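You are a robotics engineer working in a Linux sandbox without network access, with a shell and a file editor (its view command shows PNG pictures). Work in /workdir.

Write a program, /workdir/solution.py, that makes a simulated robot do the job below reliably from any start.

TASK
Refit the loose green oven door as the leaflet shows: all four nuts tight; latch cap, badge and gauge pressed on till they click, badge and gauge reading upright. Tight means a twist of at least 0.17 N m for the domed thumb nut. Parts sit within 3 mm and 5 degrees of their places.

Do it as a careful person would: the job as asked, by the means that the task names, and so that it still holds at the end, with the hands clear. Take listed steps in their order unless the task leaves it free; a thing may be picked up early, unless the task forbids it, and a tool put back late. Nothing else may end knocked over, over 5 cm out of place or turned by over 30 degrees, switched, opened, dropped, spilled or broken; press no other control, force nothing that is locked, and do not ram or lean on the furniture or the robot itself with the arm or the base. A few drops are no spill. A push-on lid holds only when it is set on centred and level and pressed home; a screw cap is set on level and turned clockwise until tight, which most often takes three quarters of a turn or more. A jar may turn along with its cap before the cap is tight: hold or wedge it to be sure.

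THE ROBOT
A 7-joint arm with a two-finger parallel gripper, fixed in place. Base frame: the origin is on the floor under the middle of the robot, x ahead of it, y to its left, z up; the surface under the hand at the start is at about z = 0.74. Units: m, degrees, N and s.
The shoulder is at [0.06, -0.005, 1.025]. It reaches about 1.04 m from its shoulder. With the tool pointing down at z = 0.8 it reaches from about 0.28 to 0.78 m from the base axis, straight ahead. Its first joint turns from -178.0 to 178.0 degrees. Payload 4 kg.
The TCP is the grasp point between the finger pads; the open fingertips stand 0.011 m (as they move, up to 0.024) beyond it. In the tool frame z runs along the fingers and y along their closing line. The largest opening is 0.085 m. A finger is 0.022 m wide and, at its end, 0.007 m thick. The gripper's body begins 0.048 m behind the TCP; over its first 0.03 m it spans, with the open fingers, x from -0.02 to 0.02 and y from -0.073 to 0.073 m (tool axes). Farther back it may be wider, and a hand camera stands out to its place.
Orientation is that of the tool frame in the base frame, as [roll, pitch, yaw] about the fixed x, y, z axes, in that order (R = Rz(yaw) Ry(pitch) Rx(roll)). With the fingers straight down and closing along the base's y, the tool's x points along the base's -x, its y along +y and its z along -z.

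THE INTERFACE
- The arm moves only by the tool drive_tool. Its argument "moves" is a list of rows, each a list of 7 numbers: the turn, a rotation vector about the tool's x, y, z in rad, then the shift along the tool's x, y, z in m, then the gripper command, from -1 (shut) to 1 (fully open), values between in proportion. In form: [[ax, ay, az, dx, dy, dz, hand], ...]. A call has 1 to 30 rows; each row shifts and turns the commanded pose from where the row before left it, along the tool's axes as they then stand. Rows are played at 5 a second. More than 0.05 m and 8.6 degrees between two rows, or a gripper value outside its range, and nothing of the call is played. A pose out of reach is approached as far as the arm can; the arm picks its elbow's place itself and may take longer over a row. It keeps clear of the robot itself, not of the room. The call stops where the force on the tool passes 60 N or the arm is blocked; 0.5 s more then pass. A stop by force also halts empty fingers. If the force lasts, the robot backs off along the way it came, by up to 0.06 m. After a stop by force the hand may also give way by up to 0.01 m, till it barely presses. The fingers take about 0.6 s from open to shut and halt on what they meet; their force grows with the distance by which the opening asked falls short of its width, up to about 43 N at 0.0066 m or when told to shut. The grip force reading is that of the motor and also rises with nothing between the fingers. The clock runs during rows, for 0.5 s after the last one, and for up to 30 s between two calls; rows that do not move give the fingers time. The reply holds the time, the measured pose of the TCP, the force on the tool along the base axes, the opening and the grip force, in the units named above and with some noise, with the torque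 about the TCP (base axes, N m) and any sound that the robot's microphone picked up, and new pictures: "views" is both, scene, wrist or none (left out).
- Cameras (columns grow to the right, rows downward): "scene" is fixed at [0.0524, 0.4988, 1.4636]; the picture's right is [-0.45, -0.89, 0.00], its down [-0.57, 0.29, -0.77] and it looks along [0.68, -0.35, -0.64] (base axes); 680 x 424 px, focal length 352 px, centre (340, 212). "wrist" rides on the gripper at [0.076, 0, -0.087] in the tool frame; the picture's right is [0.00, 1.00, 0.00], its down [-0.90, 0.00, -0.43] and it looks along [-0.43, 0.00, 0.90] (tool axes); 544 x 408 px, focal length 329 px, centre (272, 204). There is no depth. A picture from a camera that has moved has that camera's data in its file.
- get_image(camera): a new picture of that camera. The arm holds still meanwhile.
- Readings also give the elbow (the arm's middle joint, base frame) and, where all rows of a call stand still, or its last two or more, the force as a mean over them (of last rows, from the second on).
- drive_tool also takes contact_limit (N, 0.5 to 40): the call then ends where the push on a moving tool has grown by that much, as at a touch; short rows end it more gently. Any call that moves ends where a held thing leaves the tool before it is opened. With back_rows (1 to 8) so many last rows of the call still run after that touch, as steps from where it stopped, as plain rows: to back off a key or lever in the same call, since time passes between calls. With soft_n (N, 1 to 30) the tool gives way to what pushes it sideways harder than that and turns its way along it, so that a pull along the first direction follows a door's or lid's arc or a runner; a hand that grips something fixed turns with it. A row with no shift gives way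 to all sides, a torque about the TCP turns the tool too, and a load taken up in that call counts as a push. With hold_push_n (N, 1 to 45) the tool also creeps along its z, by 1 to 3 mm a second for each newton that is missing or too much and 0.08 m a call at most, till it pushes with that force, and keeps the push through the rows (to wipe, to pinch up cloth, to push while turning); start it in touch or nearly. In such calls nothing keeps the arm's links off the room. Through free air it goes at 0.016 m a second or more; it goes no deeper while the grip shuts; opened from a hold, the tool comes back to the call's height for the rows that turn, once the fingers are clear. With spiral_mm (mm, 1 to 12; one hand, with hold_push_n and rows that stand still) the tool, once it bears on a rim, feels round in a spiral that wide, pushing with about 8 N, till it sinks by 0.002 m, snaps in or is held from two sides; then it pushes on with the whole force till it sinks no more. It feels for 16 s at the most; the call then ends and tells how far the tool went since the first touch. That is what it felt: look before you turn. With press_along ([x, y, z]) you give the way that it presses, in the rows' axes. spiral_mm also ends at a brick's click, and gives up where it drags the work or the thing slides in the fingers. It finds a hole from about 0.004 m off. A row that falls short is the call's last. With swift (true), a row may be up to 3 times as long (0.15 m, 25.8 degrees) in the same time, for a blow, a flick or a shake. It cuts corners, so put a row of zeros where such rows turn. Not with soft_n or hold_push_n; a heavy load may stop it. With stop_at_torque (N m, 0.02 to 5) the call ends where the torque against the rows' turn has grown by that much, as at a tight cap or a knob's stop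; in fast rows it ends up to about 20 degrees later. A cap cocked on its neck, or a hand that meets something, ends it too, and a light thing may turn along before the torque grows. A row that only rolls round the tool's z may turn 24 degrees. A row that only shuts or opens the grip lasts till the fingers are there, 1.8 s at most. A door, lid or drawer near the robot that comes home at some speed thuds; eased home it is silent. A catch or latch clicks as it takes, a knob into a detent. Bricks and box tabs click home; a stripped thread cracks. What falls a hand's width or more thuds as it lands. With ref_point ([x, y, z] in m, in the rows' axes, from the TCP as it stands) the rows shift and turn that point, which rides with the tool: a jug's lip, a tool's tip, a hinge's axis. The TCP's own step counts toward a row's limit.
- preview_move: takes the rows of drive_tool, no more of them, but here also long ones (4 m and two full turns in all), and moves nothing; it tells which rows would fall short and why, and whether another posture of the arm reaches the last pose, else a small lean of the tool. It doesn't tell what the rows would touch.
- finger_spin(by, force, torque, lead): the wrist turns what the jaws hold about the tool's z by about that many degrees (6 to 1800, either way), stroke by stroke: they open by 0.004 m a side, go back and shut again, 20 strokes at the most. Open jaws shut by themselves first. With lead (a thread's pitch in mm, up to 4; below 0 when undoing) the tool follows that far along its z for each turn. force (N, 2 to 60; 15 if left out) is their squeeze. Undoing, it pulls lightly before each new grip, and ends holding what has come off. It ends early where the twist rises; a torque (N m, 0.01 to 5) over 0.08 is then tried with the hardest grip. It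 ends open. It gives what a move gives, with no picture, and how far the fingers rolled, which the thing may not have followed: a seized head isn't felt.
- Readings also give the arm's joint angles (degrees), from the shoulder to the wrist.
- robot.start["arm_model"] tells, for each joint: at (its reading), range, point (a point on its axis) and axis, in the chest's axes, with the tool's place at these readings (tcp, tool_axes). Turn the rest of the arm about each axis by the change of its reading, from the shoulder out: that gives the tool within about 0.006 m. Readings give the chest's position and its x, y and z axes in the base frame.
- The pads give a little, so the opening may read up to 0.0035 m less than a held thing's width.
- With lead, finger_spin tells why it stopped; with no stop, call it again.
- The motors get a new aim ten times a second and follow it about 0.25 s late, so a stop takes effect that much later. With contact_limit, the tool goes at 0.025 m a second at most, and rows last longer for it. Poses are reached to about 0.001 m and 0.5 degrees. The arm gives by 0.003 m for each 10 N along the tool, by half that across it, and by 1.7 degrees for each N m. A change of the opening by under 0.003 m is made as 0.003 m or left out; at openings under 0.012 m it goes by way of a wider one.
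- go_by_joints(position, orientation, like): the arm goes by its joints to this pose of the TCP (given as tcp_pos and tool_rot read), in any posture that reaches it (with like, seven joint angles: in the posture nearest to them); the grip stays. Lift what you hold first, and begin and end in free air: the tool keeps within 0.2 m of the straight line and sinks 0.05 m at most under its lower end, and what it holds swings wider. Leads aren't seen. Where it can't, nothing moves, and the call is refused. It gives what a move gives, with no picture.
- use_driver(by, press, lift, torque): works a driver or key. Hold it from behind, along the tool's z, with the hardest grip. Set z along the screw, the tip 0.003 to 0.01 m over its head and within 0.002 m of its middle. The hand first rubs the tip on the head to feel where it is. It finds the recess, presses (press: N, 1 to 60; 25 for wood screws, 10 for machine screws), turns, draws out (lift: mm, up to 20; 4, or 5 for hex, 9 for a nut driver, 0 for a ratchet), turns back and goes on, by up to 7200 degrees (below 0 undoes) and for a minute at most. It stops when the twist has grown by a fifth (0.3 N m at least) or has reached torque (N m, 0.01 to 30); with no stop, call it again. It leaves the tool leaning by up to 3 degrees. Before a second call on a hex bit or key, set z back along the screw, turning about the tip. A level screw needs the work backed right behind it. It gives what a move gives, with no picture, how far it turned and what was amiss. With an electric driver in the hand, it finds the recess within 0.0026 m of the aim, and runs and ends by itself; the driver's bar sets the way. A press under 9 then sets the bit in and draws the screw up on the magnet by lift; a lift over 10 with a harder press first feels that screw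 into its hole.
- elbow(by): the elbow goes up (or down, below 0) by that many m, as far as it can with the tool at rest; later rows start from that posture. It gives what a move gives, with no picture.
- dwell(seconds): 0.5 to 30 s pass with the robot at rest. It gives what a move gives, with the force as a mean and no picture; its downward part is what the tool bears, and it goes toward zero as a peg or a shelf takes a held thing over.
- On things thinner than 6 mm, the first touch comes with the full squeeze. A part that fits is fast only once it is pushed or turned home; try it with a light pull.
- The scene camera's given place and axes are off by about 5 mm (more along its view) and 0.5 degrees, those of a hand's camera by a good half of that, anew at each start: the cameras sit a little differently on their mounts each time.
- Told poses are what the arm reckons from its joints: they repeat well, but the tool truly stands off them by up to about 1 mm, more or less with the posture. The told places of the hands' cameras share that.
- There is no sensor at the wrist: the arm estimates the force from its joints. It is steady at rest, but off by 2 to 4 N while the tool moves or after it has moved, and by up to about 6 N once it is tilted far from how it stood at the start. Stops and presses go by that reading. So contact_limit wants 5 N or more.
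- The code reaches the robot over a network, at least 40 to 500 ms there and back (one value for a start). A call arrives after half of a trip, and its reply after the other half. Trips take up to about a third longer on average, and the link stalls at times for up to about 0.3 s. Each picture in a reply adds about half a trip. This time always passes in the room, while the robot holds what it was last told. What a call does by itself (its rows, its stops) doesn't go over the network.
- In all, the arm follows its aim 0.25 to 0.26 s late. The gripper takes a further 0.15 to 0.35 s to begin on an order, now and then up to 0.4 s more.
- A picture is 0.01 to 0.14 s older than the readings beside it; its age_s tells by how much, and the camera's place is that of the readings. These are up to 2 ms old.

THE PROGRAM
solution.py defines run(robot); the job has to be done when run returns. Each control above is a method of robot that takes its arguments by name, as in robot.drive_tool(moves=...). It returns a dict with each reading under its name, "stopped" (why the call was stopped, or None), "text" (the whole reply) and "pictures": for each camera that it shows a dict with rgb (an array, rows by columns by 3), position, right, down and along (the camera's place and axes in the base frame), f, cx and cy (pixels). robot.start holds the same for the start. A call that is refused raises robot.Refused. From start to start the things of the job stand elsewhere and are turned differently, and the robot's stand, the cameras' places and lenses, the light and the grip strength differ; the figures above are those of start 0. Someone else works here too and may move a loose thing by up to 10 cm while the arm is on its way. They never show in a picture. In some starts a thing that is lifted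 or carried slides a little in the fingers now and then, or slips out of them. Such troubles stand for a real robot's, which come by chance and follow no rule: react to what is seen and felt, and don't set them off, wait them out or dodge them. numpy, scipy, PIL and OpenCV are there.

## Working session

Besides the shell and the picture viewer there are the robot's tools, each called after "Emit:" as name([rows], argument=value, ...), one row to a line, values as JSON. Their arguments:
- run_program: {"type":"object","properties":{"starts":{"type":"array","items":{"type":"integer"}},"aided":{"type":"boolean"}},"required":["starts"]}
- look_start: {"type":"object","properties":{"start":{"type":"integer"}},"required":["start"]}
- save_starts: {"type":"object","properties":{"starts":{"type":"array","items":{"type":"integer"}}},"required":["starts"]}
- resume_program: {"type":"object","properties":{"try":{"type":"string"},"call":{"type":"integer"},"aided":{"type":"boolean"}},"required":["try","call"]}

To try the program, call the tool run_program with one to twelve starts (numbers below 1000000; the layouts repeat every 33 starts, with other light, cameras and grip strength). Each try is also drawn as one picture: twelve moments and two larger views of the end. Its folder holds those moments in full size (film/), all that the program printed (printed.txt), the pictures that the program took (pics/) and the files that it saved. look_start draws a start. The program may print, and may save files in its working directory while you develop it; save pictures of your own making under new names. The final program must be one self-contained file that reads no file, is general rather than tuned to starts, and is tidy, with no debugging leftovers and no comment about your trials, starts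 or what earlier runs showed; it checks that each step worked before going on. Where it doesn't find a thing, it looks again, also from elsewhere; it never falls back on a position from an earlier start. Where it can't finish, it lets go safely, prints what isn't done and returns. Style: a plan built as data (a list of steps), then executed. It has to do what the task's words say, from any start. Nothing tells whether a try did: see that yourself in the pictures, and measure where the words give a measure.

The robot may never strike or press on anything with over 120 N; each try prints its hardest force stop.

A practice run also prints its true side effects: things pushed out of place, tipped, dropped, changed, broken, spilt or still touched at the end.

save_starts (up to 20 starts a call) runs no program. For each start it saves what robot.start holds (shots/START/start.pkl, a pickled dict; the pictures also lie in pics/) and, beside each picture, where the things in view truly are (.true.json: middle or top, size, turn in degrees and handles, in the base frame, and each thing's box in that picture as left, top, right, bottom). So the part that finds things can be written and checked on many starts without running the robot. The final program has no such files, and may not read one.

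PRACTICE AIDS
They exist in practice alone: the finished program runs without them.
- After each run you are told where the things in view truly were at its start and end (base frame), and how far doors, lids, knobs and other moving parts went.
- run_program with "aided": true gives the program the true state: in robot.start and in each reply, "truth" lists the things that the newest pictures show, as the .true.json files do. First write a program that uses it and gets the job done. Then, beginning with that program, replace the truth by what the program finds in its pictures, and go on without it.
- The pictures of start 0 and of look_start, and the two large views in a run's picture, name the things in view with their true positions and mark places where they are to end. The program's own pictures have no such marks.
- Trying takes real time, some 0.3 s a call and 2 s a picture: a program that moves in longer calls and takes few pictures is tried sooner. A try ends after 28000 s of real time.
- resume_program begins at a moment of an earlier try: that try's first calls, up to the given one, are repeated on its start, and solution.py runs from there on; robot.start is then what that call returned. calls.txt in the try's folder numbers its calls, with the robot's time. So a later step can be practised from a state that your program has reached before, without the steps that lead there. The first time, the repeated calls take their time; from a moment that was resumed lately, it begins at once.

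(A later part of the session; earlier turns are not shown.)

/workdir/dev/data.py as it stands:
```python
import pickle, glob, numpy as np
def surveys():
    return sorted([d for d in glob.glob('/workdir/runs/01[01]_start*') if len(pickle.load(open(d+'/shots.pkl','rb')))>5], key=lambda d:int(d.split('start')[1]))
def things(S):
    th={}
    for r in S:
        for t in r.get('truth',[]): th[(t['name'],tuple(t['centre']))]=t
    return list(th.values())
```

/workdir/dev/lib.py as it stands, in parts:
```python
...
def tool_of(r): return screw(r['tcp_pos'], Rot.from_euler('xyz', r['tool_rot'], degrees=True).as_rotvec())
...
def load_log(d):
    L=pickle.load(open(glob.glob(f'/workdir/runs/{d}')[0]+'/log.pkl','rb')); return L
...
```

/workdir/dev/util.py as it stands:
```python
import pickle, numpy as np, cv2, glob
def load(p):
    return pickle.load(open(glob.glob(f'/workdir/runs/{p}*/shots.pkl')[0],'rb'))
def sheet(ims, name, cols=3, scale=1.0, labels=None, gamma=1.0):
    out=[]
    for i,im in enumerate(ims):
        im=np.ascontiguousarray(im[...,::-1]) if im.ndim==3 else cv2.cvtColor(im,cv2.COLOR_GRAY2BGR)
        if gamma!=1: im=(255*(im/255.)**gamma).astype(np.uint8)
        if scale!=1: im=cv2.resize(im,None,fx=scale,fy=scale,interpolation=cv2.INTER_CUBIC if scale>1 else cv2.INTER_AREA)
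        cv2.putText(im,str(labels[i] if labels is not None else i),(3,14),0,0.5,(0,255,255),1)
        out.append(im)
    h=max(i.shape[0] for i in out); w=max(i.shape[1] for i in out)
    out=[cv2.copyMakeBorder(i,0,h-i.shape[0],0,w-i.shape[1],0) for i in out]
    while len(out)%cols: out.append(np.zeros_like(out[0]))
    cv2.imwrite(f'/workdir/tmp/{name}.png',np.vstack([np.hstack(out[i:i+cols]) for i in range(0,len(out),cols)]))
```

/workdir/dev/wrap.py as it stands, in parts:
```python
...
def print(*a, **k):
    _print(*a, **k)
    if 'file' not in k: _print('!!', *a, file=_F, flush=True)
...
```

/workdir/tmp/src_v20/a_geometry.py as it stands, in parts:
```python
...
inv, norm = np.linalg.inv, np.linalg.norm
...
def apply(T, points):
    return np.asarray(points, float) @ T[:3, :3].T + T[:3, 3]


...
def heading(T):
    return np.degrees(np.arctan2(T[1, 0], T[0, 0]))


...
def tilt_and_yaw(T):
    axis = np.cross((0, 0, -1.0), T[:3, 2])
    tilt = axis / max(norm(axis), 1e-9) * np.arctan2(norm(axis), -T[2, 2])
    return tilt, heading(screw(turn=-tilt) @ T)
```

```bash
cd /workdir; sed -n 340,480p runs/037_start401/log.txt | cut -c1-190; ls runs/037_start401; ls runs/037_start401/pics | wc -l
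```

```text
== 10 outer nut on the handle real 1805
  #236 636s ['travel'] 14{'views': 'wrist'} uvz [47.3, -190.2, 125.5] F [0, 1, 1] w 84.7 J [36, 21, -5, 120, 3, 39, 3]  
     fit recognise 0.34 [-4.4, 2.5, 0.0] [0.0, -0.0, 0.1]
     fit recognise 0.34 [-9.4, 2.5, 0.0] [-0.0, -0.0, 0.1]
     fit recognise 0.34 [-6.0, -2.2, 0.0] [0.0, -0.0, 0.1]
  #237 638s ['travel'] 5{'views': 'wrist'} uvz [42.6, -187.7, 65.2] F [0, 1, -1] w 84.7 J [37, 29, -4, 124, 4, 27, 1]  
     fit recognise 0.34 [-0.1, 0.2, -0.0] [-0.0, -0.0, -0.2]
     fit recognise 0.34 [-5.0, 0.2, -0.0] [-0.0, -0.0, -0.3]
     fit recognise 0.34 [-1.6, -4.5, -0.0] [-0.0, -0.0, -0.3]
  #238 641s ['grasp'] 4 uvz [42.5, -187.5, 65.5] F [0, 1, -1] w 44.8 J [37, 29, -4, 124, 4, 27, 1]  
  #239 643s ['grasp'] 8{'contact_limit': 10} uvz [42.1, -187.2, 25.6] F [-1, 1, -1] w 44.8 J [38, 35, -3, 125, 5, 20, 0]  
  #240 645s ['shut_on'] 1 uvz [42.0, -187.1, 25.6] F [-1, 1, -1] w 24.8 J [38, 35, -3, 125, 5, 20, 0]  
  #241 647s ['grasp'] 1 uvz [42.0, -187.1, 25.6] F [-1, 1, -1] w 34.8 J [38, 35, -3, 125, 5, 20, 0]  
  #242 650s ['grasp'] 12 uvz [41.7, -187.0, 25.2] F [1, 0, 0] w 34.8 J [53, 36, 18, 126, -29, 23, -56]  
  #243 651s ['shut_on'] 1 uvz [41.9, -186.9, 25.1] F [1, 1, 0] w 23.7 J [53, 36, 18, 126, -29, 23, -56]  
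  #244 653s ['travel'] 18{'views': 'wrist'} uvz [35.0, -179.6, 121.1] F [-1, 0, 0] w 0.0 J [64, 23, 30, 120, -18, 41, -64] stopped in row 4: the held thing left the tool; the commanded pose 
!! outer nut on the handle: the arm was stopped on its way: stopped in row 4: the held thing left the tool; the commanded pose is now the measured one
  #245 654s ['free_hand'] dwell{'seconds': 0.5} uvz [34.9, -179.4, 121.1] F [-1, 0, 0] w 0.0 J [64, 23, 30, 120, -18, 41, -64]  
  #246 656s ['let_go'] 1 uvz [35.0, -179.5, 121.1] F [-1, 0, 0] w 12.9 J [64, 23, 30, 120, -18, 41, -64]  
  #247 658s ['let_go'] 5 uvz [35.0, -179.9, 160.9] F [-1, 0, 0] w 12.9 J [66, 19, 32, 117, -13, 48, -68]  
== 10 outer nut on the handle real 1860
  #248 659s ['travel'] elbow{'by': 0.2} uvz [35.0, -180.1, 160.6] F [-1, 0, 0] w 12.9 J [66, 19, 32, 117, -13, 48, -68]  {'out of reach, approached as far as the arm can': 'row 1'}
  #249 661s ['travel'] 6{'views': 'wrist'} uvz [46.1, -163.6, 232.5] F [0, 2, -1] w 85.1 J [77, 10, 31, 113, 10, 52, -71]  
  #250 662s ['travel'] elbow{'by': 0.2} uvz [46.1, -163.8, 232.3] F [0, 2, -1] w 85.1 J [77, 10, 31, 113, 10, 52, -71]  {'out of reach, approached as far as the arm can': 'row 1'}
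  #251 665s ['travel'] 10{'views': 'wrist'} uvz [35.9, -157.9, 231.6] F [0, 1, 0] w 85.1 J [62, 5, 22, 119, -3, 43, 4]  
  #252 668s ['travel'] 10{'views': 'wrist'} uvz [24.6, -163.3, 231.8] F [0, 0, 0] w 85.1 J [48, 10, 19, 113, -20, 56, 83]  
  #253 674s ['travel'] 10{'views': 'wrist'} uvz [0.2, -83.9, 311.5] F [0, 1, 0] w 85.1 J [65, 7, 21, 101, -4, 55, 2]  
  #254 677s ['travel'] 11{'views': 'wrist'} uvz [-295.7, 161.3, 251.4] F [1, 0, 0] w 85.1 J [69, 55, 8, 32, -13, 75, 21]  
  #255 680s ['travel'] 6{'views': 'wrist'} uvz [-319.7, 29.2, 261.4] F [1, 1, 1] w 85.1 J [69, 40, -1, 59, -13, 68, 49]  
  #256 682s ['travel'] 6{'views': 'wrist'} uvz [-267.8, -110.0, 251.3] F [1, 1, -2] w 85.1 J [60, 26, -12, 87, -13, 62, 77]  
  #257 684s ['travel'] 7{'views': 'wrist'} uvz [-92.1, -38.4, 152.7] F [0, 1, 0] w 85.1 J [43, 36, -7, 88, -13, 58, 100]  
  #258 688s ['travel'] 10{'views': 'wrist'} uvz [-56.4, -114.3, 163.2] F [-1, 2, 0] w 85.1 J [55, 18, 8, 117, -19, 34, 47]  
  #259 690s ['travel'] 10{'views': 'wrist'} uvz [67.5, 13.1, 152.9] F [-1, 2, 0] w 85.1 J [64, 35, 33, 96, -20, 41, -5]  
  #260 692s ['travel'] elbow{'by': 0.2} uvz [67.2, 13.1, 153.3] F [0, 1, 0] w 85.1 J [60, 34, 27, 96, -14, 40, -10]  {'out of reach, approached as far as the arm can': 'row 1'}
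  #261 695s ['travel'] 11{'views': 'wrist'} uvz [91.8, -98.4, 153.7] F [0, 1, 0] w 85.1 J [80, 37, 54, 102, -17, 53, -74]  
  #262 698s ['travel'] elbow{'by': 0.2} uvz [91.7, -98.6, 153.4] F [0, 1, -1] w 85.1 J [51, 29, 8, 101, 14, 52, -104]  {'out of reach, approached as far as the arm can': 'row 1'}
  #263 700s ['travel'] 7{'views': 'wrist'} uvz [268.7, -110.0, 251.9] F [0, -1, -1] w 85.1 J [32, 24, 12, 88, 14, 63, -80]  
  #264 703s ['travel'] 6{'views': 'wrist'} uvz [319.9, 30.5, 261.7] F [0, 1, 0] w 85.1 J [24, 39, 4, 62, 12, 68, -50]  
  #265 705s ['travel'] 6{'views': 'wrist'} uvz [298.7, 168.3, 252.1] F [0, 0, 0] w 85.1 J [24, 58, -5, 26, 11, 80, -21]  
  #266 736s ['travel'] 14{'views': 'wrist'} uvz [64.3, -222.4, 94.4] F [0, 1, 0] w 85.1 J [29, 21, 1, 131, -18, 27, -94]  
  #267 740s ['travel'] 13{'views': 'wrist'} uvz [63.4, -198.6, 93.8] F [0, -1, 1] w 85.1 J [22, 28, -13, 117, 2, 42, -38]  
  #268 744s ['travel'] 13{'views': 'wrist'} uvz [40.3, -195.9, 93.9] F [0, 0, 0] w 85.1 J [24, 31, -28, 117, 25, 46, 10]  
  #269 747s ['travel'] 13{'views': 'wrist'} uvz [33.9, -217.0, 93.5] F [0, 0, 0] w 85.1 J [15, 28, -44, 130, 48, 38, 62]  
     fit recognise 0.41 [-2.0, 5.9, 0.0] [0.0, -0.0, 0.0]
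     fit recognise 0.41 [-7.0, 5.9, 0.0] [0.0, -0.0, 0.0]
     fit recognise 0.41 [-3.5, 1.1, 0.0] [0.0, -0.0, 0.0]
  #270 751s ['travel'] elbow{'by': 0.2} uvz [34.0, -217.1, 93.5] F [0, 0, 1] w 85.1 J [30, 23, -23, 130, 34, 30, 78]  {'out of reach, approached as far as the arm can': 'row 1'}
  #271 755s ['travel'] 17 uvz [48.0, -204.4, 65.6] F [0, 0, -1] w 85.1 J [36, 28, -3, 127, 3, 26, 3]  
  #272 758s ['grasp'] 4 uvz [48.0, -204.2, 66.0] F [0, 0, -1] w 44.0 J [36, 27, -3, 127, 3, 26, 3]  
  #273 760s ['grasp'] 8{'contact_limit': 10} uvz [47.7, -204.3, 26.4] F [0, 0, 0] w 44.0 J [37, 34, -2, 128, 4, 18, 2]  
  #274 762s ['shut_on'] 1 uvz [47.7, -204.1, 26.7] F [0, 0, 0] w 24.8 J [37, 34, -2, 128, 4, 18, 2]  
  #275 764s ['grasp'] 1 uvz [47.7, -204.1, 26.7] F [0, 0, 0] w 34.8 J [37, 34, -2, 128, 4, 18, 2]  
  #276 767s ['grasp'] 12 uvz [48.6, -204.4, 26.3] F [-1, 1, 0] w 34.8 J [52, 34, 19, 129, -31, 21, -52]  
  #277 768s ['shut_on'] 1 uvz [48.4, -203.9, 26.4] F [-1, 1, 0] w 24.1 J [52, 34, 19, 129, -31, 21, -52]  
  #278 773s ['travel'] 18{'views': 'wrist'} uvz [-171.9, 25.9, 149.4] F [0, 0, -1] w 24.1 J [64, 45, 1, 68, -1, 67, 1]  
     fit inspect 0.41 [0.7, -1.1, 0.0] [-0.0, -0.0, -0.1]
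  #279 774s ['travel'] 4{'views': 'wrist'} uvz [-172.5, 25.5, 114.2] F [1, 1, 0] w 24.1 J [64, 47, 1, 70, -1, 62, 0]  
     fit sight_door 0.47 [-0.0, 0.3, -0.0] [-0.0, 0.0, -0.0]
  #280 776s ['set_on'] 2 uvz [-172.5, 25.9, 111.6] F [0, 0, 0] w 24.1 J [64, 48, 1, 70, -1, 62, 1]  
  #281 778s ['set_on'] 6{'contact_limit': 6} uvz [-172.2, 25.7, 103.0] F [1, 0, 0] w 24.1 J [64, 48, 1, 71, -1, 61, 1] stopped in row 6: the force on the tool changed by as much as was asked
  #282 780s ['set_on'] 4{'hold_push_n': 10} uvz [-172.2, 25.7, 103.0] F [-2, -5, 11] w 24.1 J [64, 48, 1, 71, -1, 61, 1]  
  #283 800s ['screw_down'] finger_spin{'by': 270, 'force': 15, 'torque': 0.25, 'lead': 1.0} uvz [-172.9, 24.6, 102.4] F [1, 0, -1] w 35.9 J [71, 49, 16, 71, -14, 62, -80] twist (quick) {'fin
  #284 802s ['let_go'] 1 uvz [-172.9, 24.6, 102.4] F [2, 0, -1] w 49.2 J [71, 49, 16, 71, -14, 62, -80]  
  #285 804s ['let_go'] 4 uvz [-172.6, 25.6, 142.5] F [0, 0, -1] w 49.2 J [71, 46, 17, 68, -13, 67, -81]  
  #286 805s ['travel'] 3 uvz [-171.7, 24.9, 130.5] F [0, 0, 0] w 49.2 J [71, 47, 16, 69, -13, 66, -81]  
  #287 807s ['touch_top'] 1 uvz [-172.0, 25.0, 131.2] F [0, 0, 0] w 0.0 J [71, 47, 16, 69, -13, 66, -81]  
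  #288 809s ['touch_top'] 8{'contact_limit': 6} uvz [-171.9, 25.7, 118.4] F [0, 0, 2] w 0.0 J [71, 48, 16, 70, -13, 64, -81] stopped in row 7: the force on the tool changed by as much as was
  #289 810s ['touch_top'] 3{'hold_push_n': 8} uvz [-171.8, 25.8, 118.3] F [-1, -2, 7] w 0.0 J [71, 48, 16, 70, -13, 64, -81]  
     proud 5.2
  #290 812s ['ease_off'] 6 uvz [-171.9, 25.9, 118.3] F [-1, -1, 6] w 0.0 J [71, 48, 16, 70, -13, 64, -81]  
  #291 814s ['let_go'] 1 uvz [-171.8, 25.7, 118.3] F [0, 0, 1] w 12.9 J [71, 48, 16, 70, -13, 64, -81]  
  #292 816s ['let_go'] 5 uvz [-171.8, 24.8, 154.6] F [-1, 0, 1] w 12.9 J [71, 45, 16, 68, -12, 69, -81]  
  #293 818s ['let_go'] 2 uvz [-171.7, 26.2, 158.8] F [0, 1, 1] w 12.9 J [71, 45, 16, 67, -12, 70, -81]  
== 11 inner nut on the handle real 2441
  #294 822s ['travel'] 16{'views': 'wrist'} uvz [338.6, 183.6, 146.2] F [0, 1, 0] w 84.7 J [22, 64, -6, 32, 13, 67, 54]  
  #295 825s ['travel'] 7{'views': 'wrist'} uvz [362.3, 179.2, 90.3] F [-1, 0, 0] w 84.7 J [20, 70, -9, 28, 18, 66, 85]  
     fit recognise 0.34 [0.5, -0.3, 0.0] [-0.0, 0.0, -0.3]
     fit recognise 0.34 [-4.4, -0.2, 0.0] [-0.0, 0.0, -0.3]
     fit recognise 0.34 [-1.0, -5.0, 0.0] [-0.0, 0.0, -0.3]
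  #297 830s ['travel'] 14 uvz [370.3, 191.1, 66.1] F [1, 0, -1] w 84.7 J [35, 76, 8, 34, 41, 60, 92]  
  #298 832s ['grasp'] 4 uvz [370.1, 191.4, 66.9] F [0, 0, -2] w 46.6 J [35, 76, 8, 34, 41, 60, 92]  
  #299 835s ['grasp'] 8{'contact_limit': 10} uvz [369.8, 191.4, 27.0] F [0, 1, -1] w 46.6 J [35, 79, 8, 33, 41, 58, 90]  
  #300 837s ['shut_on'] 1 uvz [369.1, 193.0, 30.7] F [-1, 2, 3] w 0.0 J [36, 79, 8, 33, 41, 58, 90]  
  #301 838s ['let_go'] 1 uvz [369.3, 192.2, 27.2] F [0, 2, 0] w 12.9 J [35, 79, 8, 33, 41, 58, 90]  
  #302 840s ['let_go'] 4 uvz [356.0, 189.1, 61.1] F [0, 0, 0] w 12.9 J [36, 75, 8, 36, 41, 60, 90]  
  #303 846s ['travel'] 27{'views': 'wrist'} uvz [338.1, 155.0, 228.8] F [0, 0, -2] w 84.7 J [28, 59, 14, 28, 0, 77, -63]  
  #304 849s ['travel'] 10{'views': 'wrist'} uvz [334.8, 180.4, 231.5] F [0, 0, -1] w 84.7 J [21, 60, 0, 26, 1, 74, 0]  
  #305 852s ['travel'] 10{'views': 'wrist'} uvz [313.8, 166.5, 229.6] F [1, 1, 0] w 84.7 J [14, 59, -14, 28, 1, 76, 63]  
  #306 858s ['travel'] 5{'views': 'wrist'} uvz [346.0, 188.6, 143.9] F [1, 0, -1] w 84.7 J [22, 67, -4, 26, 11, 70, 56]  
  #307 860s ['travel'] 9{'views': 'wrist'} uvz [336.1, 169.5, 137.4] F [0, 0, -1] w 84.7 J [21, 65, -11, 32, 19, 69, 108]  
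     fit recognise 0.36 [0.1, -0.6, 0.0] [-0.0, -0.0, -0.1]
     fit recognise 0.36 [-4.9, -0.6, 0.0] [-0.0, -0.0, -0.1]
     fit recognise 0.36 [-1.4, -5.3, 0.0] [-0.0, -0.0, -0.1]
  #308 868s ['travel'] 29{'views': 'wrist'} uvz [339.8, 155.0, 228.0] F [0, 0, -2] w 84.7 J [30, 60, 27, 28, -12, 78, -59]  
  #309 871s ['travel'] 10{'views': 'wrist'} uvz [335.8, 180.6, 230.9] F [0, 1, 0] w 84.7 J [23, 60, 12, 26, -12, 75, 3]  
  #310 874s ['travel'] 10{'views': 'wrist'} uvz [314.7, 166.5, 228.1] F [0, 0, 1] w 84.7 J [16, 59, -2, 28, -11, 77, 66]  
  #311 881s ['travel'] 11{'views': 'wrist'} uvz [0.2, -84.4, 310.9] F [0, 0, 0] w 84.7 J [58, 7, 12, 101, -1, 54, 0]  
  #312 884s ['travel'] 11{'views': 'wrist'} uvz [-295.7, 160.0, 249.0] F [1, 0, -2] w 84.7 J [67, 54, 0, 34, -4, 72, 13]  
  #313 887s ['travel'] 6{'views': 'wrist'} uvz [-320.4, 30.0, 263.9] F [0, -1, 1] w 84.7 J [66, 39, -10, 61, -4, 64, 34]  
  #314 889s ['travel'] 6{'views': 'wrist'} uvz [-268.8, -110.2, 252.3] F [0, 1, 1] w 84.7 J [56, 24, -19, 90, -8, 56, 60]  
  #315 891s ['travel'] 7{'views': 'wrist'} uvz [-92.6, -40.9, 153.1] F [-1, 0, 1] w 84.7 J [38, 34, -16, 92, -7, 51, 82]  
  #316 894s ['travel'] 9{'views': 'wrist'} uvz [-57.9, -115.4, 163.8] F [0, 1, 0] w 84.7 J [49, 18, -1, 118, -12, 32, 35]  
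  #317 897s ['travel'] 9{'views': 'wrist'} uvz [66.7, 12.9, 153.4] F [0, 0, 1] w 84.7 J [57, 33, 23, 96, -12, 40, -8]  
  #318 900s ['travel'] 10{'views': 'wrist'} uvz [91.8, -101.3, 154.1] F [-1, 0, -1] w 84.7 J [79, 33, 50, 106, -14, 47, -64]  
  #319 903s ['travel'] elbow{'by': 0.2} uvz [92.0, -101.0, 153.8] F [-1, 1, -1] w 84.7 J [56, 27, 15, 106, 12, 47, -89]  {'out of reach, approached as far as the arm can': 'row 1'}
  #320 905s ['travel'] 7{'views': 'wrist'} uvz [269.1, -109.7, 250.8] F [0, -1, 0] w 84.7 J [35, 22, 17, 93, 10, 57, -63]  
  #321 907s ['travel'] 6{'views': 'wrist'} uvz [320.1, 30.1, 261.1] F [1, 1, 0] w 84.7 J [26, 37, 8, 65, 6, 64, -37]  
  #322 909s ['travel'] 6{'views': 'wrist'} uvz [298.8, 169.5, 251.8] F [-1, 1, 0] w 84.7 J [24, 57, 0, 27, 4, 78, -14]  
  #323 943s ['travel'] 22{'views': 'wrist'} uvz [461.0, 57.6, 202.9] F [0, -1, 0] w 84.7 J [8, 62, 19, 25, -25, 84, -106]  
  #324 950s ['travel'] 27{'views': 'wrist'} uvz [373.2, 162.1, 223.4] F [0, 2, 0] w 84.7 J [17, 58, -8, 32, 12, 69, 30]  
  #325 953s ['travel'] 12{'views': 'wrist'} uvz [327.6, 138.1, 204.0] F [-1, 0, -1] w 84.7 J [20, 62, -16, 26, 23, 82, 106]  
     fit recognise 0.18 [-4.9, -8.2, 0.0] [-0.0, 0.0, -0.0]
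     fit recognise 0.16 [2.7, -7.7, 0.0] [-0.0, -0.0, -0.0]
     fit recognise 0.15 [-10.5, -4.2, -0.0] [-0.0, -0.0, 0.0]
  #326 961s ['travel'] 26{'views': 'wrist'} uvz [344.2, 130.3, 230.2] F [-1, 0, 0] w 84.7 J [27, 59, 16, 27, -2, 82, -61]  
  #327 964s ['travel'] 10{'views': 'wrist'} uvz [341.9, 155.5, 231.9] F [0, 1, 0] w 84.7 J [20, 60, 3, 23, -3, 80, 0]  
  #328 967s ['travel'] 10{'views': 'wrist'} uvz [321.7, 142.2, 230.8] F [-1, 1, 0] w 84.7 J [13, 60, -11, 25, -3, 82, 63]  
  #329 976s ['travel'] 25{'views': 'wrist'} uvz [249.3, 91.7, 93.1] F [-1, 0, -1] w 84.7 J [28, 58, 19, 54, -25, 68, -104]  
  #330 980s ['travel'] 13{'views': 'wrist'} uvz [252.1, 110.9, 93.6] F [1, 0, 0] w 84.7 J [24, 70, 7, 24, -12, 90, -35]  
  #331 984s ['travel'] 13{'views': 'wrist'} uvz [231.1, 118.6, 94.6] F [0, 0, 0] w 84.7 J [29, 71, 3, 23, 2, 90, 37]  
  #332 987s ['travel'] 13{'views': 'wrist'} uvz [220.6, 101.3, 94.0] F [0, 0, -2] w 84.7 J [27, 58, -8, 53, 15, 66, 109]  
     fit recognise 0.13 [-3.9, 0.7, -0.0] [0.0, 0.0, -0.1]
     fit recognise 0.13 [-5.3, 1.8, -0.0] [0.0, 0.0, 0.1]
     fit recognise 0.13 [-5.1, -3.9, -0.0] [0.0, 0.0, -0.0]
  #333 996s ['travel'] 26{'views': 'wrist'} uvz [250.5, 101.3, 231.6] F [0, 0, 0] w 84.7 J [39, 52, 27, 43, -9, 81, -57]  
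  #334 999s ['travel'] 10{'views': 'wrist'} uvz [242.0, 110.8, 231.4] F [0, 0, 0] w 84.7 J [29, 45, 8, 54, -7, 67, 4]  
  #335 1002s ['travel'] 10{'views': 'wrist'} uvz [229.7, 109.0, 231.8] F [0, 1, 1] w 84.7 J [18, 52, -7, 42, -7, 81, 64]  
  #336 1010s ['travel'] 6{'views': 'wrist'} uvz [350.7, 189.3, 143.8] F [0, 0, -1] w 84.7 J [23, 68, 3, 24, 4, 71, 58]  
  #337 1013s ['travel'] 9{'views': 'wrist'} uvz [340.7, 170.1, 136.5] F [-1, 0, 0] w 84.7 J [22, 65, -4, 30, 12, 70, 110]  
     fit recognise 0.30 [-4.3, -0.5, -0.0] [-0.0, -0.0, 0.1]
     fit recognise 0.31 [-9.3, -0.5, -0.0] [-0.0, -0.0, 0.1]
     fit recognise 0.30 [-5.8, -5.2, -0.0] [-0.0, -0.0, 0.1]
  #338 1021s ['travel'] 30 uvz [339.0, 110.3, 229.3] F [-1, 0, 0] w 84.7 J [37, 52, 40, 48, -22, 68, -51]  
  #339 1023s ['travel'] 3{'views': 'wrist'} uvz [338.4, 155.4, 230.0] F [0, 0, 0] w 84.7 J [33, 60, 39, 29, -23, 78, -56]  
  #340 1025s ['travel'] elbow{'by': 0.2} uvz [338.6, 155.3, 229.7] F [0, 0, 0] w 84.7 J [31, 60, 31, 29, -16, 78, -58]  {'out of reach, approached as far as the arm can': 'row 1'}
  #341 1028s ['travel'] 10{'views': 'wrist'} uvz [335.8, 179.8, 231.4] F [0, 1, 0] w 84.7 J [24, 60, 16, 26, -15, 75, 4]  
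  #342 1031s ['travel'] 10{'views': 'wrist'} uvz [314.1, 165.4, 229.1] F [0, 2, 0] w 84.7 J [17, 59, 1, 28, -14, 78, 67]  
  #343 1040s ['travel'] 25{'views': 'wrist'} uvz [255.2, 54.2, 93.5] F [0, 0, 0] w 84.7 J [33, 55, 32, 65, -37, 66, -94]  
  #344 1042s ['travel'] elbow{'by': 0.2} uvz [255.1, 54.2, 94.2] F [0, 0, 0] w 84.7 J [25, 53, 13, 64, -20, 62, -104]  {'out of reach, approached as far as the arm can': 'row 1'}
  #345 1046s ['travel'] 13{'views': 'wrist'} uvz [259.3, 75.7, 93.4] F [-1, 0, 0] w 84.7 J [20, 66, 0, 36, -5, 86, -36]  
  #346 1050s ['travel'] 13{'views': 'wrist'} uvz [238.8, 83.9, 93.7] F [0, 0, -1] w 84.7 J [25, 66, -7, 36, 11, 86, 34]  
calls.txt
film
film.png
log.pkl
log.txt
pics
printed.txt
solution.py
680
```

```bash
cd /workdir/dev; cat lib.py; cat /tmp/pics.py; cat wrap.py; cat build.sh
```

```text
import glob
for f in sorted(glob.glob('/workdir/dev/src/*.py')): exec(compile(open(f).read(),f,'exec'))
from util import sheet
from data import *
import time, sys
def tool_of(r): return screw(r['tcp_pos'], Rot.from_euler('xyz', r['tool_rot'], degrees=True).as_rotvec())
def view_of(r,mount=np.eye(4)): return View(r['pictures']['wrist'],mount,tool_of(r),r['grip_width'])
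NAMES={'hinge strap':STRAP,'domed thumb nut':NUT,'latch bush':BUSH,'latch bar':LATCH,'latch cap':CAP,'handle pillar':PILLAR,'handle bar':HANDLE,'heat gauge':GAUGE,'name badge':BADGE,'model hotplate lid':LID}
def true_pose(t): return pose((*t['centre'][:2],t['foot_top_z'][0]),t['yaw'])
def overlay(v,items,box=None,scale=3,pad=15,gamma=0.85,mask=False):
    uv=np.vstack([v.edges(s,T)[1] for s,T in items]+[np.zeros((0,2))])
    if box is None:
        if not len(uv): return np.zeros((10,10,3),np.uint8)
        box=np.r_[uv.min(0)-pad,uv.max(0)+pad]
    x0,y0,x1,y1=np.clip(np.array(box).astype(int),0,[543,407,544,408])
    rgb=v.rgb.copy()
    if mask: rgb[cv2.dilate(v.free,None)>v.free]=(0,255,255)
    im=cv2.resize((255*(rgb[y0:y1,x0:x1].clip(0,255)/255.)**gamma).astype(np.uint8),None,fx=scale,fy=scale,interpolation=cv2.INTER_CUBIC)
    for q in ((uv-[x0,y0]+.5)*scale-.5): cv2.circle(im,(int(q[0]*16),int(q[1]*16)),8,(255,0,255),-1,cv2.LINE_AA,4)
    return im
def load_log(d):
    L=pickle.load(open(glob.glob(f'/workdir/runs/{d}')[0]+'/log.pkl','rb')); return L
def log_view(e,mount=None):
    r=e['reply']; p=dict(r['pictures']['wrist']); p['rgb']=cv2.imdecode(p['rgb'],1)
    return View(p,e['mount'] if mount is None else mount,tool_of(r),r['grip_width'])
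import json
def pic_view(run,i,mount=np.eye(4),opening=OPEN):
    p=json.load(open(f'/workdir/runs/{run}/pics/{i:03d}_wrist.json')); p['rgb']=cv2.imread(f'/workdir/runs/{run}/pics/{i:03d}_wrist.png')[...,::-1]
    C=np.eye(4); C[:3,:3]=np.transpose([p['right'],p['down'],p['along']]); C[:3,3]=p['position']
    N=np.eye(4); N[:3,:3]=np.transpose([(0,1,0),(-.903,0,-.43),CAMERA_AXIS]); N[:3,3]=CAMERA_AT
    return View(p,mount,C@inv(N),opening)
def pic_ids(run): return [int(f[-13:-10]) for f in sorted(glob.glob(f'/workdir/runs/{run}/pics/*_wrist.png'))]
def pic_door(run,centre):
    ids=pic_ids(run)[1:12]; views=[pic_view(run,i) for i in ids]
    return calibrate(views, spot_door(views,centre,400,4)[0])
import sys,cv2,glob,numpy as np
run=sys.argv[1]; cols=int(sys.argv[2]); sc=float(sys.argv[3]); ids=[int(a) for a in sys.argv[4:]]
ims=[]
for i in ids:
    im=cv2.imread(f'/workdir/runs/{run}/pics/{i:03d}_wrist.png'); im=(255*(im/255.)**0.75).astype(np.uint8)
    im=cv2.resize(im,None,fx=sc,fy=sc,interpolation=cv2.INTER_AREA if sc<1 else cv2.INTER_CUBIC)
    cv2.putText(im,str(i),(4,16),0,0.6,(0,255,255),2); ims.append(im)
while len(ims)%cols: ims.append(np.zeros_like(ims[0]))
cv2.imwrite('/workdir/tmp/a.png',np.vstack([np.hstack(ims[k:k+cols]) for k in range(0,len(ims),cols)]))


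# ======== development wrapper
import pickle, time, traceback, sys
_run, _LOG, _JOB = run, [], []
_F = open('log.txt', 'w')
def _say(*a): print(*a, file=_F, flush=True)
def _strip(r):
    r = {k: v for k, v in r.items() if k != 'arm_model'}
    if r.get('pictures'):
        r['pictures'] = {c: {**p, 'rgb': cv2.imencode('.png', p['rgb'])[1]} for c, p in r['pictures'].items()}
    return r
_PLAIN = {'t','tcp_pos','tool_rot','force','ft_torque','grip_width','grip_force','stopped','text','pictures','truth','joint angles','elbow','chest position','chest axes','mean force','arm_model',"joints allow a turn about the tool's z of"}
class _Spy:
    def __init__(self, robot):
        self.r, self.Refused, self.start = robot, robot.Refused, robot.start
        _LOG.append(dict(name='start', reply=_strip(robot.start)))
    def __getattr__(self, name):
        def call(**kw):
            if name == 'finger_spin' and QUICK and _JOB[0].step is not None and PLAN.index(_JOB[0].step) in QUICK:
                r = dict(self.r.finger_spin(**{**kw, 'by': 270})); r['stopped'] = 'twist (quick)'; r['fingers rolled'] = 2150
            else:
                r = getattr(self.r, name)(**kw)
            j = _JOB[0]; f = sys._getframe(1); stack = []
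            while f: stack.append(f.f_code.co_name); f = f.f_back
            stack = [s for s in stack if hasattr(Job, s) and s not in ('look', 'carry_out')]
            _LOG.append(dict(name=name, kw=kw, reply=_strip(r), where=stack[:1], step=j.step and PLAN.index(j.step), door=j.door, mount=j.mount,
                             in_hand=j.in_hand if j.held else None, loose=[(p.kind.name, p.pose) for p in j.loose]))
            if 'tcp_pos' in r:
                p = np.array(r['tcp_pos']) if j.door is None else apply(inv(j.door), r['tcp_pos'])
                _say('  #%d %.0fs %s %s%s uvz %s F %s w %.1f J %s %s %s' % (len(_LOG) - 1, r['t'], stack[:1], name if name != 'drive_tool' else len(kw['moves']),
                     {k: v for k, v in kw.items() if k not in ('moves', 'position', 'orientation', 'like')} or '', (p * 1000).round(1).tolist(), np.round(r['force']).astype(int).tolist(), r['grip_width'] * 1000,
                     [round(a) for a in r['joint angles']], r['stopped'] or '', {k: v for k, v in r.items() if k not in _PLAIN} or ''))
            return r
        return call
_init, _carry, _fit, _read = Job.__init__, Job.carry_out, fit, read_print
def _new_init(self, robot): _JOB.append(self); self.step = None; _init(self, robot)
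def _new_carry(self, step):
    self.step = step; _say('==', PLAN.index(step), step.what, 'real %.0f' % (time.time() - _T0)); _carry(self, step)
def fit(shape, T, views, *a, **k):
    U, m = _fit(shape, T, views, *a, **k); who = sys._getframe(1).f_code.co_name
    f = sys._getframe(1)
    while f.f_code.co_name in ('<genexpr>', '<listcomp>', 'likeliest'): f = f.f_back
    who = f.f_code.co_name
    if hasattr(Job, who) and len(_LOG[-1].get('fits', [])) < 3:
        e = inv(T) @ U
        _LOG[-1].setdefault('fits', []).append((who, T, U, m))
        _say('     fit', who, '%.2f' % m, (e[:3, 3] * 1000).round(1).tolist(), np.degrees(turn_of(e)).round(1).tolist())
    return U, m
_touch = Job.touch_top
def _new_touch(self, step):
    p = _touch(self, step); _say('     proud %.1f' % p)
    return min(p, 0) if PLAN.index(step) in QUICK else p
Job.touch_top = _new_touch
def read_print(kind, T, view):
    U, m = _read(kind, T, view); _say('     print %.2f turn %.1f' % (m, heading(inv(T) @ U))); return U, m
_print = print
def print(*a, **k):
    _print(*a, **k)
    if 'file' not in k: _print('!!', *a, file=_F, flush=True)
Job.__init__, Job.carry_out = _new_init, _new_carry
def run(robot):
    global _T0
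    _T0 = time.time()
    try: _run(_Spy(robot))
    except Exception: print(traceback.format_exc()[-900:])
    finally:
        pickle.dump(_LOG, open('log.pkl', 'wb')); _say('real %.0f' % (time.time() - _T0))
#!/bin/bash
# usage: build.sh final | build.sh dev "QUICK list"
cd /workdir/dev
cat src/*.py > ../solution.py
if [ "$1" = dev ]; then echo "QUICK = $2" >> ../solution.py; cat wrap.py >> ../solution.py; fi
python -c "import ast;ast.parse(open('/workdir/solution.py').read())" && wc -l ../solution.py
```

```bash
cd /workdir/dev; cat > /tmp/v.py <<'E'
import sys; sys.path.insert(0,'/workdir/dev')
from lib import *
L=load_log(sys.argv[1]); ims=[]
for i in map(int,sys.argv[4:]):
    e=L[i]; p=e['reply']['pictures']['wrist']; im=cv2.imdecode(p['rgb'],1)[...,::-1]
    im=(255*(im/255.)**0.75).astype(np.uint8).copy(); sc=float(sys.argv[3])
    im=cv2.resize(im,None,fx=sc,fy=sc); cv2.putText(im,str(i),(4,16),0,0.6,(0,255,255),2); ims.append(im)
cols=int(sys.argv[2])
while len(ims)%cols: ims.append(np.zeros_like(ims[0]))
cv2.imwrite('/workdir/tmp/a.png',np.vstack([np.hstack(ims[k:k+cols]) for k in range(0,len(ims),cols)]))
E
python /tmp/v.py 037_start401 3 1 294 295 304 306 307 337
python - <<'E'
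import sys; sys.path.insert(0,'/workdir/dev')
from lib import *
L=load_log('037_start401')
for i in (294,295,297,299,300,306,307,337):
    e=L[i]; T=tool_of(e['reply']); D=e['door']
    print(i,(apply(inv(D),T[:3,3])*1000).round(1), 'tilt',np.degrees(tilt_and_yaw(T)[0]).round(1),'yaw',round(tilt_and_yaw(T)[1],1),'door yaw',round(heading(D),1),[ (n,(apply(inv(D),p[:3,3])*1000).round(1)) for n,p in e['loose'] if 'nut' in n])
    for t in e['reply'].get('truth',[]):
        if 'nut' in t['name']: print('    true',(apply(inv(D),t['centre'])*1000).round(1))
E
```

```text
294 [338.6 183.6 146.2] tilt [  0.6 -19.4   0. ] yaw 81.4 door yaw -45.0 [('nut', array([387.8, 193.1,  -0. ]))]
    true [134.7 -75.2  60. ]
    true [386.5 192.    9. ]
    true [134.7  74.7  60. ]
    true [-172.2   25.2   85. ]
295 [362.3 179.2  90.3] tilt [ -1.3 -18.   -0. ] yaw 111.3 door yaw -45.0 [('nut', array([387.8, 193.1,  -0. ]))]
    true [134.7 -75.2  60. ]
    true [386.5 192.    9. ]
    true [134.7  74.7  60. ]
    true [-172.2   25.2   85. ]
297 [370.3 191.1  66.1] tilt [-26.5 -36.4  -0. ] yaw 143.9 door yaw -45.0 [('nut', array([379.5, 193.2,  -0. ]))]
    true [134.7 -75.2  60. ]
    true [386.5 192.    9. ]
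    true [134.7  74.7  60. ]
    true [-172.2   25.2   85. ]
299 [369.8 191.4  27. ] tilt [-26.5 -36.4  -0. ] yaw 143.9 door yaw -45.0 [('nut', array([379.5, 193.2,  -0. ]))]
    true [134.7 -75.2  60. ]
    true [386.5 192.    9. ]
    true [134.7  74.7  60. ]
    true [-172.2   25.2   85. ]
300 [369.1 193.   30.7] tilt [-26.5 -36.6  -0. ] yaw 143.8 door yaw -45.0 [('nut', array([379.5, 192.9,  -0. ]))]
    true [134.7 -75.2  60. ]
    true [395.6 197.    9. ]
    true [134.7  74.7  60. ]
    true [-172.2   25.2   85. ]
306 [346.  188.6 143.9] tilt [  0.6 -19.    0. ] yaw 80.8 door yaw -45.0 [('nut', array([396.8, 197.1,  -0. ]))]
    true [134.7 -75.2  60. ]
    true [397.1 197.    9. ]
    true [134.7  74.7  60. ]
    true [-172.2   25.2   85. ]
307 [336.1 169.5 137.4] tilt [ -0.9 -17.   -0. ] yaw 136.6 door yaw -45.0 [('nut', array([396.8, 197.1,  -0. ]))]
    true [134.7 -75.2  60. ]
    true [397.1 197.    9. ]
    true [134.7  74.7  60. ]
    true [-172.2   25.2   85. ]
337 [340.7 170.1 136.5] tilt [ -0.8 -16.8  -0. ] yaw 136.1 door yaw -45.0 [('nut', array([401.1, 196.9,   0. ]))]
    true [134.7 -75.4  60. ]
    true [397.2 196.6   9. ]
    true [134.8  74.5  60. ]
    true [-172.1   25.2   85. ]
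```

View /workdir/tmp/a.png

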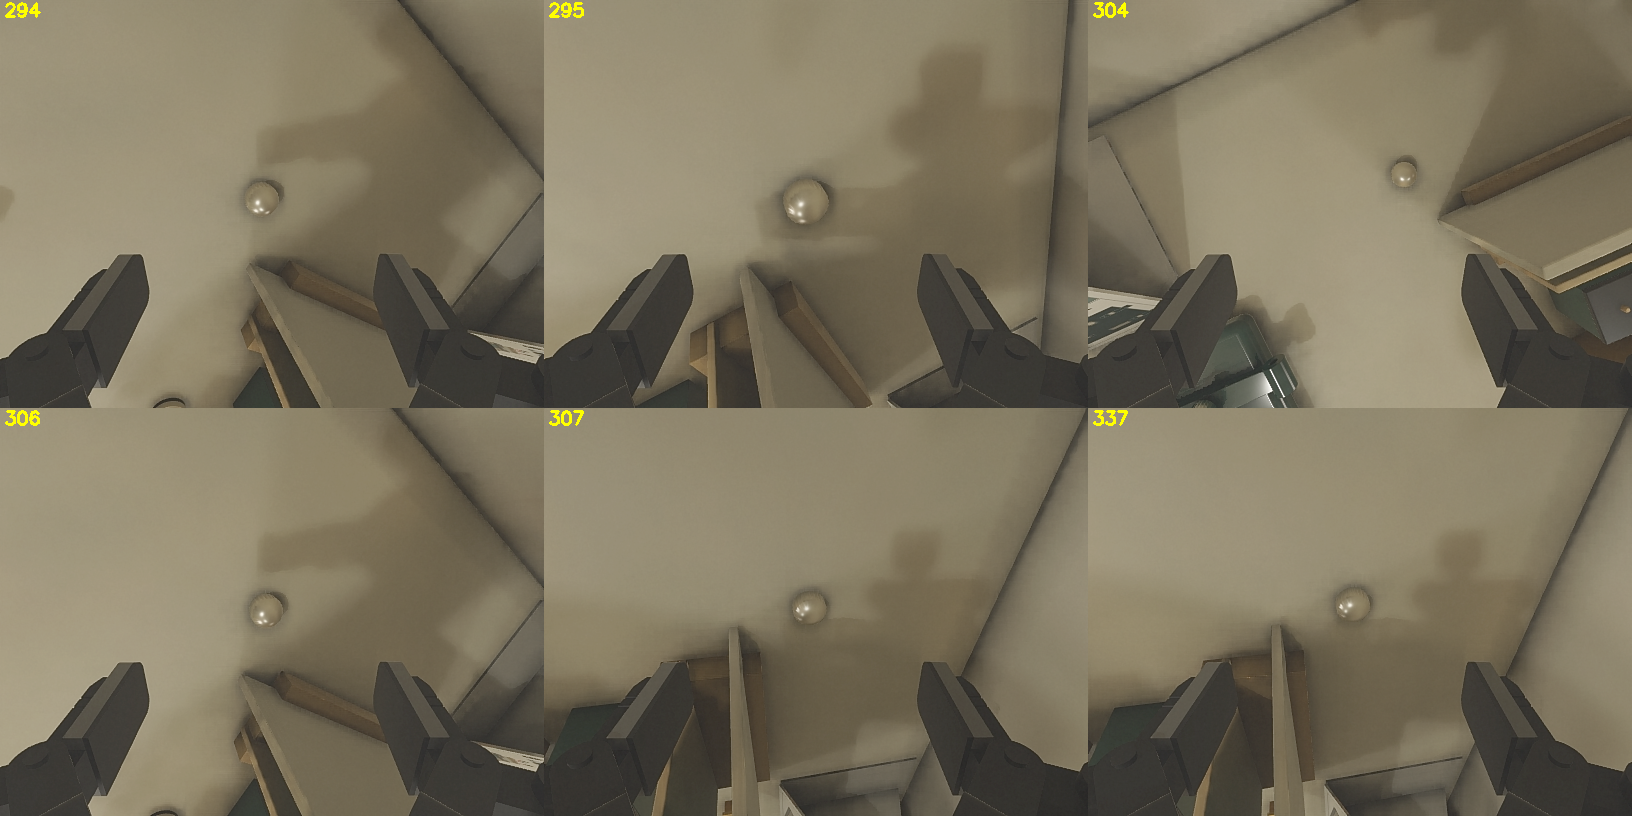

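```bash
cd /workdir/dev/src; cat c_shapes.py | sed -n 1,213p
```

```text
# ---------------------------------------------------------------- shapes (in mm)

def lattice(xs, ys, zs, spacing):
    axes = [np.linspace(a, b, int(np.ceil((b - a) / spacing)) + 1) for a, b in (xs, ys, zs)]
    return np.stack(np.meshgrid(*axes), -1).reshape(-1, 3)


def circle(r, z, x=0.0, y=0.0, n=32):
    a = np.arange(n) * 2 * np.pi / n
    return np.c_[x + r * np.cos(a), y + r * np.sin(a), np.full(n, z)]


def turned(profile, x=0.0, y=0.0, n=32):
    return np.vstack([circle(r, z, x, y, n) for r, z in profile])


def oblong(x0, x1, width, z, radii, inset=0.0, y=0.0):
    (left, right), h = radii, width / 2
    corners = [(x1 - right, h - right, right), (x0 + left, h - left, left),
               (x0 + left, left - h, left), (x1 - right, right - h, right)]
    return np.array([(cx + max(r - inset, 0.05) * np.cos(a), y + cy + max(r - inset, 0.05) * np.sin(a), z)
                     for k, (cx, cy, r) in enumerate(corners) for a in (k + np.linspace(0, 1, 6)) * np.pi / 2])


def slab(x0, x1, width, z0, z1, radii, fillet, y=0.0):
    return np.vstack([oblong(x0, x1, width, z, radii, fillet * (1 - np.cos(a)), y)
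                      for a in np.linspace(0, np.pi / 2, 4 if fillet > 2 else 2)
                      for z in (z0 + fillet * (1 - np.sin(a)), z1 - fillet * (1 - np.sin(a)))])


def pin(x, y, r, foot, top):
    return turned([(r, foot), (r, top - 1.1), (r - 1.1, top)], x, y, 16)


class Rim:
    """A closed line on a thing; dark where its inside is darker than its outside."""

    def __init__(self, points, weight=1.0, dark=False):
        self.points, self.weight, self.dark = points * MM, weight, dark
        self.skin = self.points[::4]

    def ahead(self, depth):
        """Its corners, cut back to where depth is positive."""
        return self.points if depth.min() > 0 else self.points[:0]

    def line(self, pixels):
        return np.arange(len(pixels))

    def hides(self, eye, points):
        return np.zeros(len(points), bool)


class Lump(Rim):
    """A convex piece of a thing, seen by its outline."""

    def __init__(self, points, weight=1.0, dark=False):
        super().__init__(points, weight, dark)
        self.faces = np.unique(ConvexHull(self.points).equations.round(7), axis=0)
        low, high = self.points.min(0), self.points.max(0)
        skin = lattice((low[0], high[0]), (low[1], high[1]), (0, 0), 4.5 * MM)
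        roof = self.faces[self.faces[:, 2] > 0.05]
        skin[:, 2] = (-(skin @ roof[:, :3].T + roof[:, 3]) / roof[:, 2]).min(1)
        self.skin = np.vstack([skin[(skin @ self.faces[:, :3].T + self.faces[:, 3]).max(1) < 0.5 * MM],
                               self.points[self.points[:, 2] > (low[2] + high[2]) / 2 - MM][::2]])

    def ahead(self, depth):
        front, back = depth > 0, depth <= 0
        t = (depth[front, None] / (depth[front, None] - depth[back][::8]))[..., None]
        cut = self.points[front, None] * (1 - t) + self.points[back][::8] * t
        return np.vstack([self.points[front], cut[::2].reshape(-1, 3)])

    def line(self, pixels):
        return cv2.convexHull(pixels.astype(np.float32), clockwise=True, returnPoints=False)[:, 0]

    def hides(self, eye, points):
        a = self.faces[:, :3] @ eye + self.faces[:, 3] + 0.4 * MM
        b = points @ self.faces[:, :3].T + self.faces[:, 3] + 0.4 * MM
        t = a / (a - b + 1e-12)
        enter = np.where((a > 0) & (b <= 0), t, 0).max(1)
        leave = np.where((a <= 0) & (b > 0), t, 1).min(1)
        return (enter < leave) & ~((a > 0) & (b > 0)).any(1)


def hidden(shape, T, eye, points):
    eye, points = apply(inv(T), eye), apply(inv(T), points)
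    return np.any([piece.hides(eye, points) for piece in shape], axis=0)


def skin(shape, T):
    """Points all over the upper side of a shape."""
    return apply(T, np.vstack([piece.skin for piece in shape]))


def underside(shape, T):
    """The height of a shape's lowest point."""
    return min(apply(T, piece.points)[:, 2].min() for piece in shape)


LEAFLET = [Rim(np.array([(-210, 0, 0), (210, 0, 0)]), 0.3),
           *[Rim(np.array([(u, 0, 0), (u, v, z)])) for u in (-210, 210) for v, z in ((100, 198), (193, 1))]]
DOOR_BOX, DOOR_TOP, DOOR_TONE = np.array([-194.65, 194.65, -134.4, 134.4]), 34.0, -0.8
DOOR = [Lump(slab(-194.65, 194.65, 268.8, 0, DOOR_TOP, (10, 10), 9.9), 0.3, dark=True),
        Lump(slab(-180, -166, 28, DOOR_TOP, 41.3, (0.6, 0.6), 0.5, y=-60)),
        Rim(circle(23.5, 38, 25, 70)), Rim(circle(27, 38, 25, 70)),
        Lump(pin(-95, -60, 3.6, DOOR_TOP, 58)),
        *[Lump(pin(135, v, 3.0, DOOR_TOP, 54)) for v in (75, -75)],
        *[Lump(pin(102, v, 2.9, DOOR_TOP, 42)) for v in (75, -75)],
        *[Lump(pin(u, -85, 2.2, DOOR_TOP, 39.5)) for u in (-10, 60)],
        *[Lump(pin(u, 25, 2.9, DOOR_TOP, 80)) for u in (-172, -72)],
        *[Lump(pin(-173, v, 2.5, 41.3, 55)) for v in (-49, -71)]]


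@dataclass(eq=False)
class Kind:
    name: str
    shape: list
    look: list                  # areas seen from above, the outline first, each with its log brightness on the table
    width: float                # between the fingers
    height: float
    length: float = 0.0         # 0 for a round thing
    level: float = 8.0          # the height at which it has that look
    cue: float = 0.1            # how far to go by colour (the straps) or parallax (the rest) instead
    domed: bool = False         # glossy and without edges: the fingers find its middle better than the camera
    upright: object = None      # the same thing the right way up, if this is a way of lying fallen over

    def __post_init__(self):
        self.upright = self.upright or self

    @property
    def fallen(self):
        return self.upright is not self

    @property
    def turns_matter(self):
        return bool(self.length) or self.name == 'gauge'


def _kinds():
    def bar(length, width, radius):
        return oblong(-length / 2, length / 2, width, 0, (radius, radius))

    knuckle = turned([(11.2, -15), (11.2, 15)], n=24)[:, [0, 2, 1]] + (57.3, 0, 11.3)
    yield Kind('hinge strap',
               [Lump(slab(-69, 50, 22.4, 0, 11.3, (5.4, 5.4), 0.8)), Lump(knuckle),
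                Rim(circle(3.75, 11.3, -52.3), dark=True), Rim(circle(3.75, 11.3, -19.3), dark=True)],
               [(bar(138, 23, 5), -0.8), (oblong(46, 69, 32, 0, (2, 2)), -0.8),
                (circle(3.7, 0, -52.3), -1.3), (circle(3.7, 0, -19.3), -1.3)], 22.4, 22.5, 138, cue=0.5)
    yield Kind('nut', [Lump(turned([(12.3, 0), (12.4, 8.8), (10.6, 12), (6.6, 15.6), (2.6, 18)]))],
               [(circle(12.5, 0), -0.17), (circle(10, 0), -0.07), (circle(7.5, 0), 0.05)], 24.2, 18,
               cue=0.6, domed=True)
    yield Kind('latch bush',
               [Lump(turned([(10.7, 0), (10.7, 8)])), Rim(circle(10.5, 8), 0.5), Rim(circle(4.5, 8), dark=True)],
               [(circle(10.7, 0), -0.15), (circle(4.5, 0), -1.0)], 21.6, 8)
    yield Kind('latch bar',
               [Lump(slab(-65, 64, 13.5, 0, 8, (2.8, 5.2), 0.8)), Rim(circle(4.7, 8, 52.2), dark=True),
                Lump(turned([(4.8, 16), (7.7, 19.6), (7.7, 32), (5.8, 34)], 4.2), 2.0, dark=True)],
               [(bar(129, 13.5, 4), -0.05), (circle(4.7, 0, 52.2), -1.0), (circle(8, 0, 4.2), -0.6)], 13.8, 34, 130)
    yield Kind('latch cap', [Lump(turned([(10.9, 0), (11, 10.5), (7.2, 13.9), (2, 15)]), dark=True)],
               [(circle(11.3, 0), -1.1)], 22, 15, domed=True)
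    yield Kind('pillar',
               [Lump(turned([(9.8, 0), (9.8, 26)])), Rim(circle(9.6, 26), 0.5), Rim(circle(3.3, 26), dark=True)],
               [(circle(14, 0), -0.15), (circle(9.8, 0), 0.15), (circle(3.3, 0), -0.9)], 19.4, 26, level=26)
    yield Kind('handle bar',
               [Lump(slab(-66, 64.5, 19.2, 0, 10.5, (4, 8.3), 1.5)),
                Rim(circle(4.3, 10.5, -51.2), dark=True), Rim(circle(4.3, 10.5, 48.8), dark=True)],
               [(oblong(-66, 64.5, 19.2, 0, (4, 8.3)), 0.1),
                (circle(4.3, 0, -51.2), -0.9), (circle(4.3, 0, 48.8), -0.9)], 19.8, 11, 132)
    yield Kind('gauge', [Lump(turned([(21.7, 0), (22, 17.5)])), Rim(circle(20, 17))],
               [(circle(22, 0), 0.15), (circle(8, 0), 0.08)], 44, 18, level=17)
    yield Kind('badge',
               [Lump(slab(-50, 50, 28, 0, 9.7, (0.6, 0.6), 0.5)),
                Rim(oblong(-46, 46, 19.2, 9.7, (1.5, 1.5)), 0.4), Rim(oblong(-47.3, 47.3, 21.6, 9.7, (2.5, 2.5)), 0.4)],
               [(bar(100, 28, 1), 0.1), (bar(80, 8, 1), -0.15)], 28, 10, 100)
    yield Kind('hotplate lid', [Lump(turned([(15.5, 0), (15.5, 6), (10, 10), (3, 11)]))],
               [(circle(15.3, 0), 0.05)], 31, 11, cue=0.5)


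def fallen(kind, tip, tone, bores=(), cue=0.1):
    """The kind tipped over by these degrees about its axes; bores are holes (x, radius) in its underside."""
    pieces = kind.shape + [Rim(circle(r, 0, x)[::-1], dark=True) for x, r in bores]
    points = [apply(screw(turn=np.radians(tip)), piece.points) / MM for piece in pieces]
    low, high = points[0].min(0), points[0].max(0)
    middle = (low + high) / 2 * (not kind.length, 1, 0) + (0, 0, np.vstack(points)[:, 2].min())
    points = [p - middle for p in points]
    top = np.vstack(points)[:, 2].max()
    look = [(p[ConvexHull(p[:, :2]).vertices], min(tone, -0.6) if piece.dark else tone)
            for p, piece in zip(points, pieces) if isinstance(piece, Lump)]
    look += [(p, tone - 0.8) for p, piece in zip(points, pieces) if piece.dark and p[:, 2].min() > top - 0.1]
    inverted = 180 in tip
    return Kind(kind.name, [type(piece)(p, piece.weight, piece.dark) for p, piece in zip(points, pieces)], look,
                high[1] - low[1], top, kind.length or (0.0 if inverted else high[0] - low[0]),
                round(top * (1 if inverted else 0.7)), cue, upright=kind)


STRAP, NUT, BUSH, LATCH, CAP, PILLAR, HANDLE, GAUGE, BADGE, LID = _kinds()
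STRAP_ON_LEFT, STRAP_ON_RIGHT = (fallen(STRAP, (roll, 0, 0), -0.8, cue=0.5) for roll in (-90, 90))
STRAP_INVERTED = fallen(STRAP, (179.8, 0, 8), -0.8, [(-52.3, 3.75), (-19.3, 3.75)], 0.5)     # propped on its knuckle
LATCH_ON_LEFT, LATCH_ON_RIGHT = (fallen(LATCH, (roll, 0, 0), -0.05) for roll in (-90, 90))
HANDLE_ON_EDGE = fallen(HANDLE, (90, 0, 0), 0.1)
BADGE_ON_EDGE = fallen(BADGE, (90, 0, 0), 0.1)
BADGE_INVERTED = fallen(BADGE, (180, 0, 0), 0.1, [(-35, 2.7), (35, 2.7)])
GAUGE_ON_SIDE = fallen(GAUGE, (0, 90, 0), 0.0, cue=0.5)
GAUGE_INVERTED = fallen(GAUGE, (0, 180, 0), 0.0)
PILLAR_ON_SIDE = fallen(PILLAR, (0, 90, 0), -0.2, [(0, 3.3)], 0.35)
PILLAR_ON_SIDE.look.append((oblong(-13, 13, 10, 0, (1, 1)), 0.3))
BUSH_ON_SIDE = fallen(BUSH, (0, 90, 0), -0.15)
NUT_ON_SIDE = fallen(NUT, (0, 90, 0), -0.05, [(0, 3.3)], 0.6)
NUT_INVERTED = fallen(NUT, (0, 180, 0), 0.0, [(0, 3.3)])
CAP_ON_SIDE = fallen(CAP, (0, 90, 0), -1.1, [(0, 4.7)])
CAP_INVERTED = fallen(CAP, (0, 180, 0), -0.9, [(0, 4.7)])
PRINTED = GAUGE, BADGE
```

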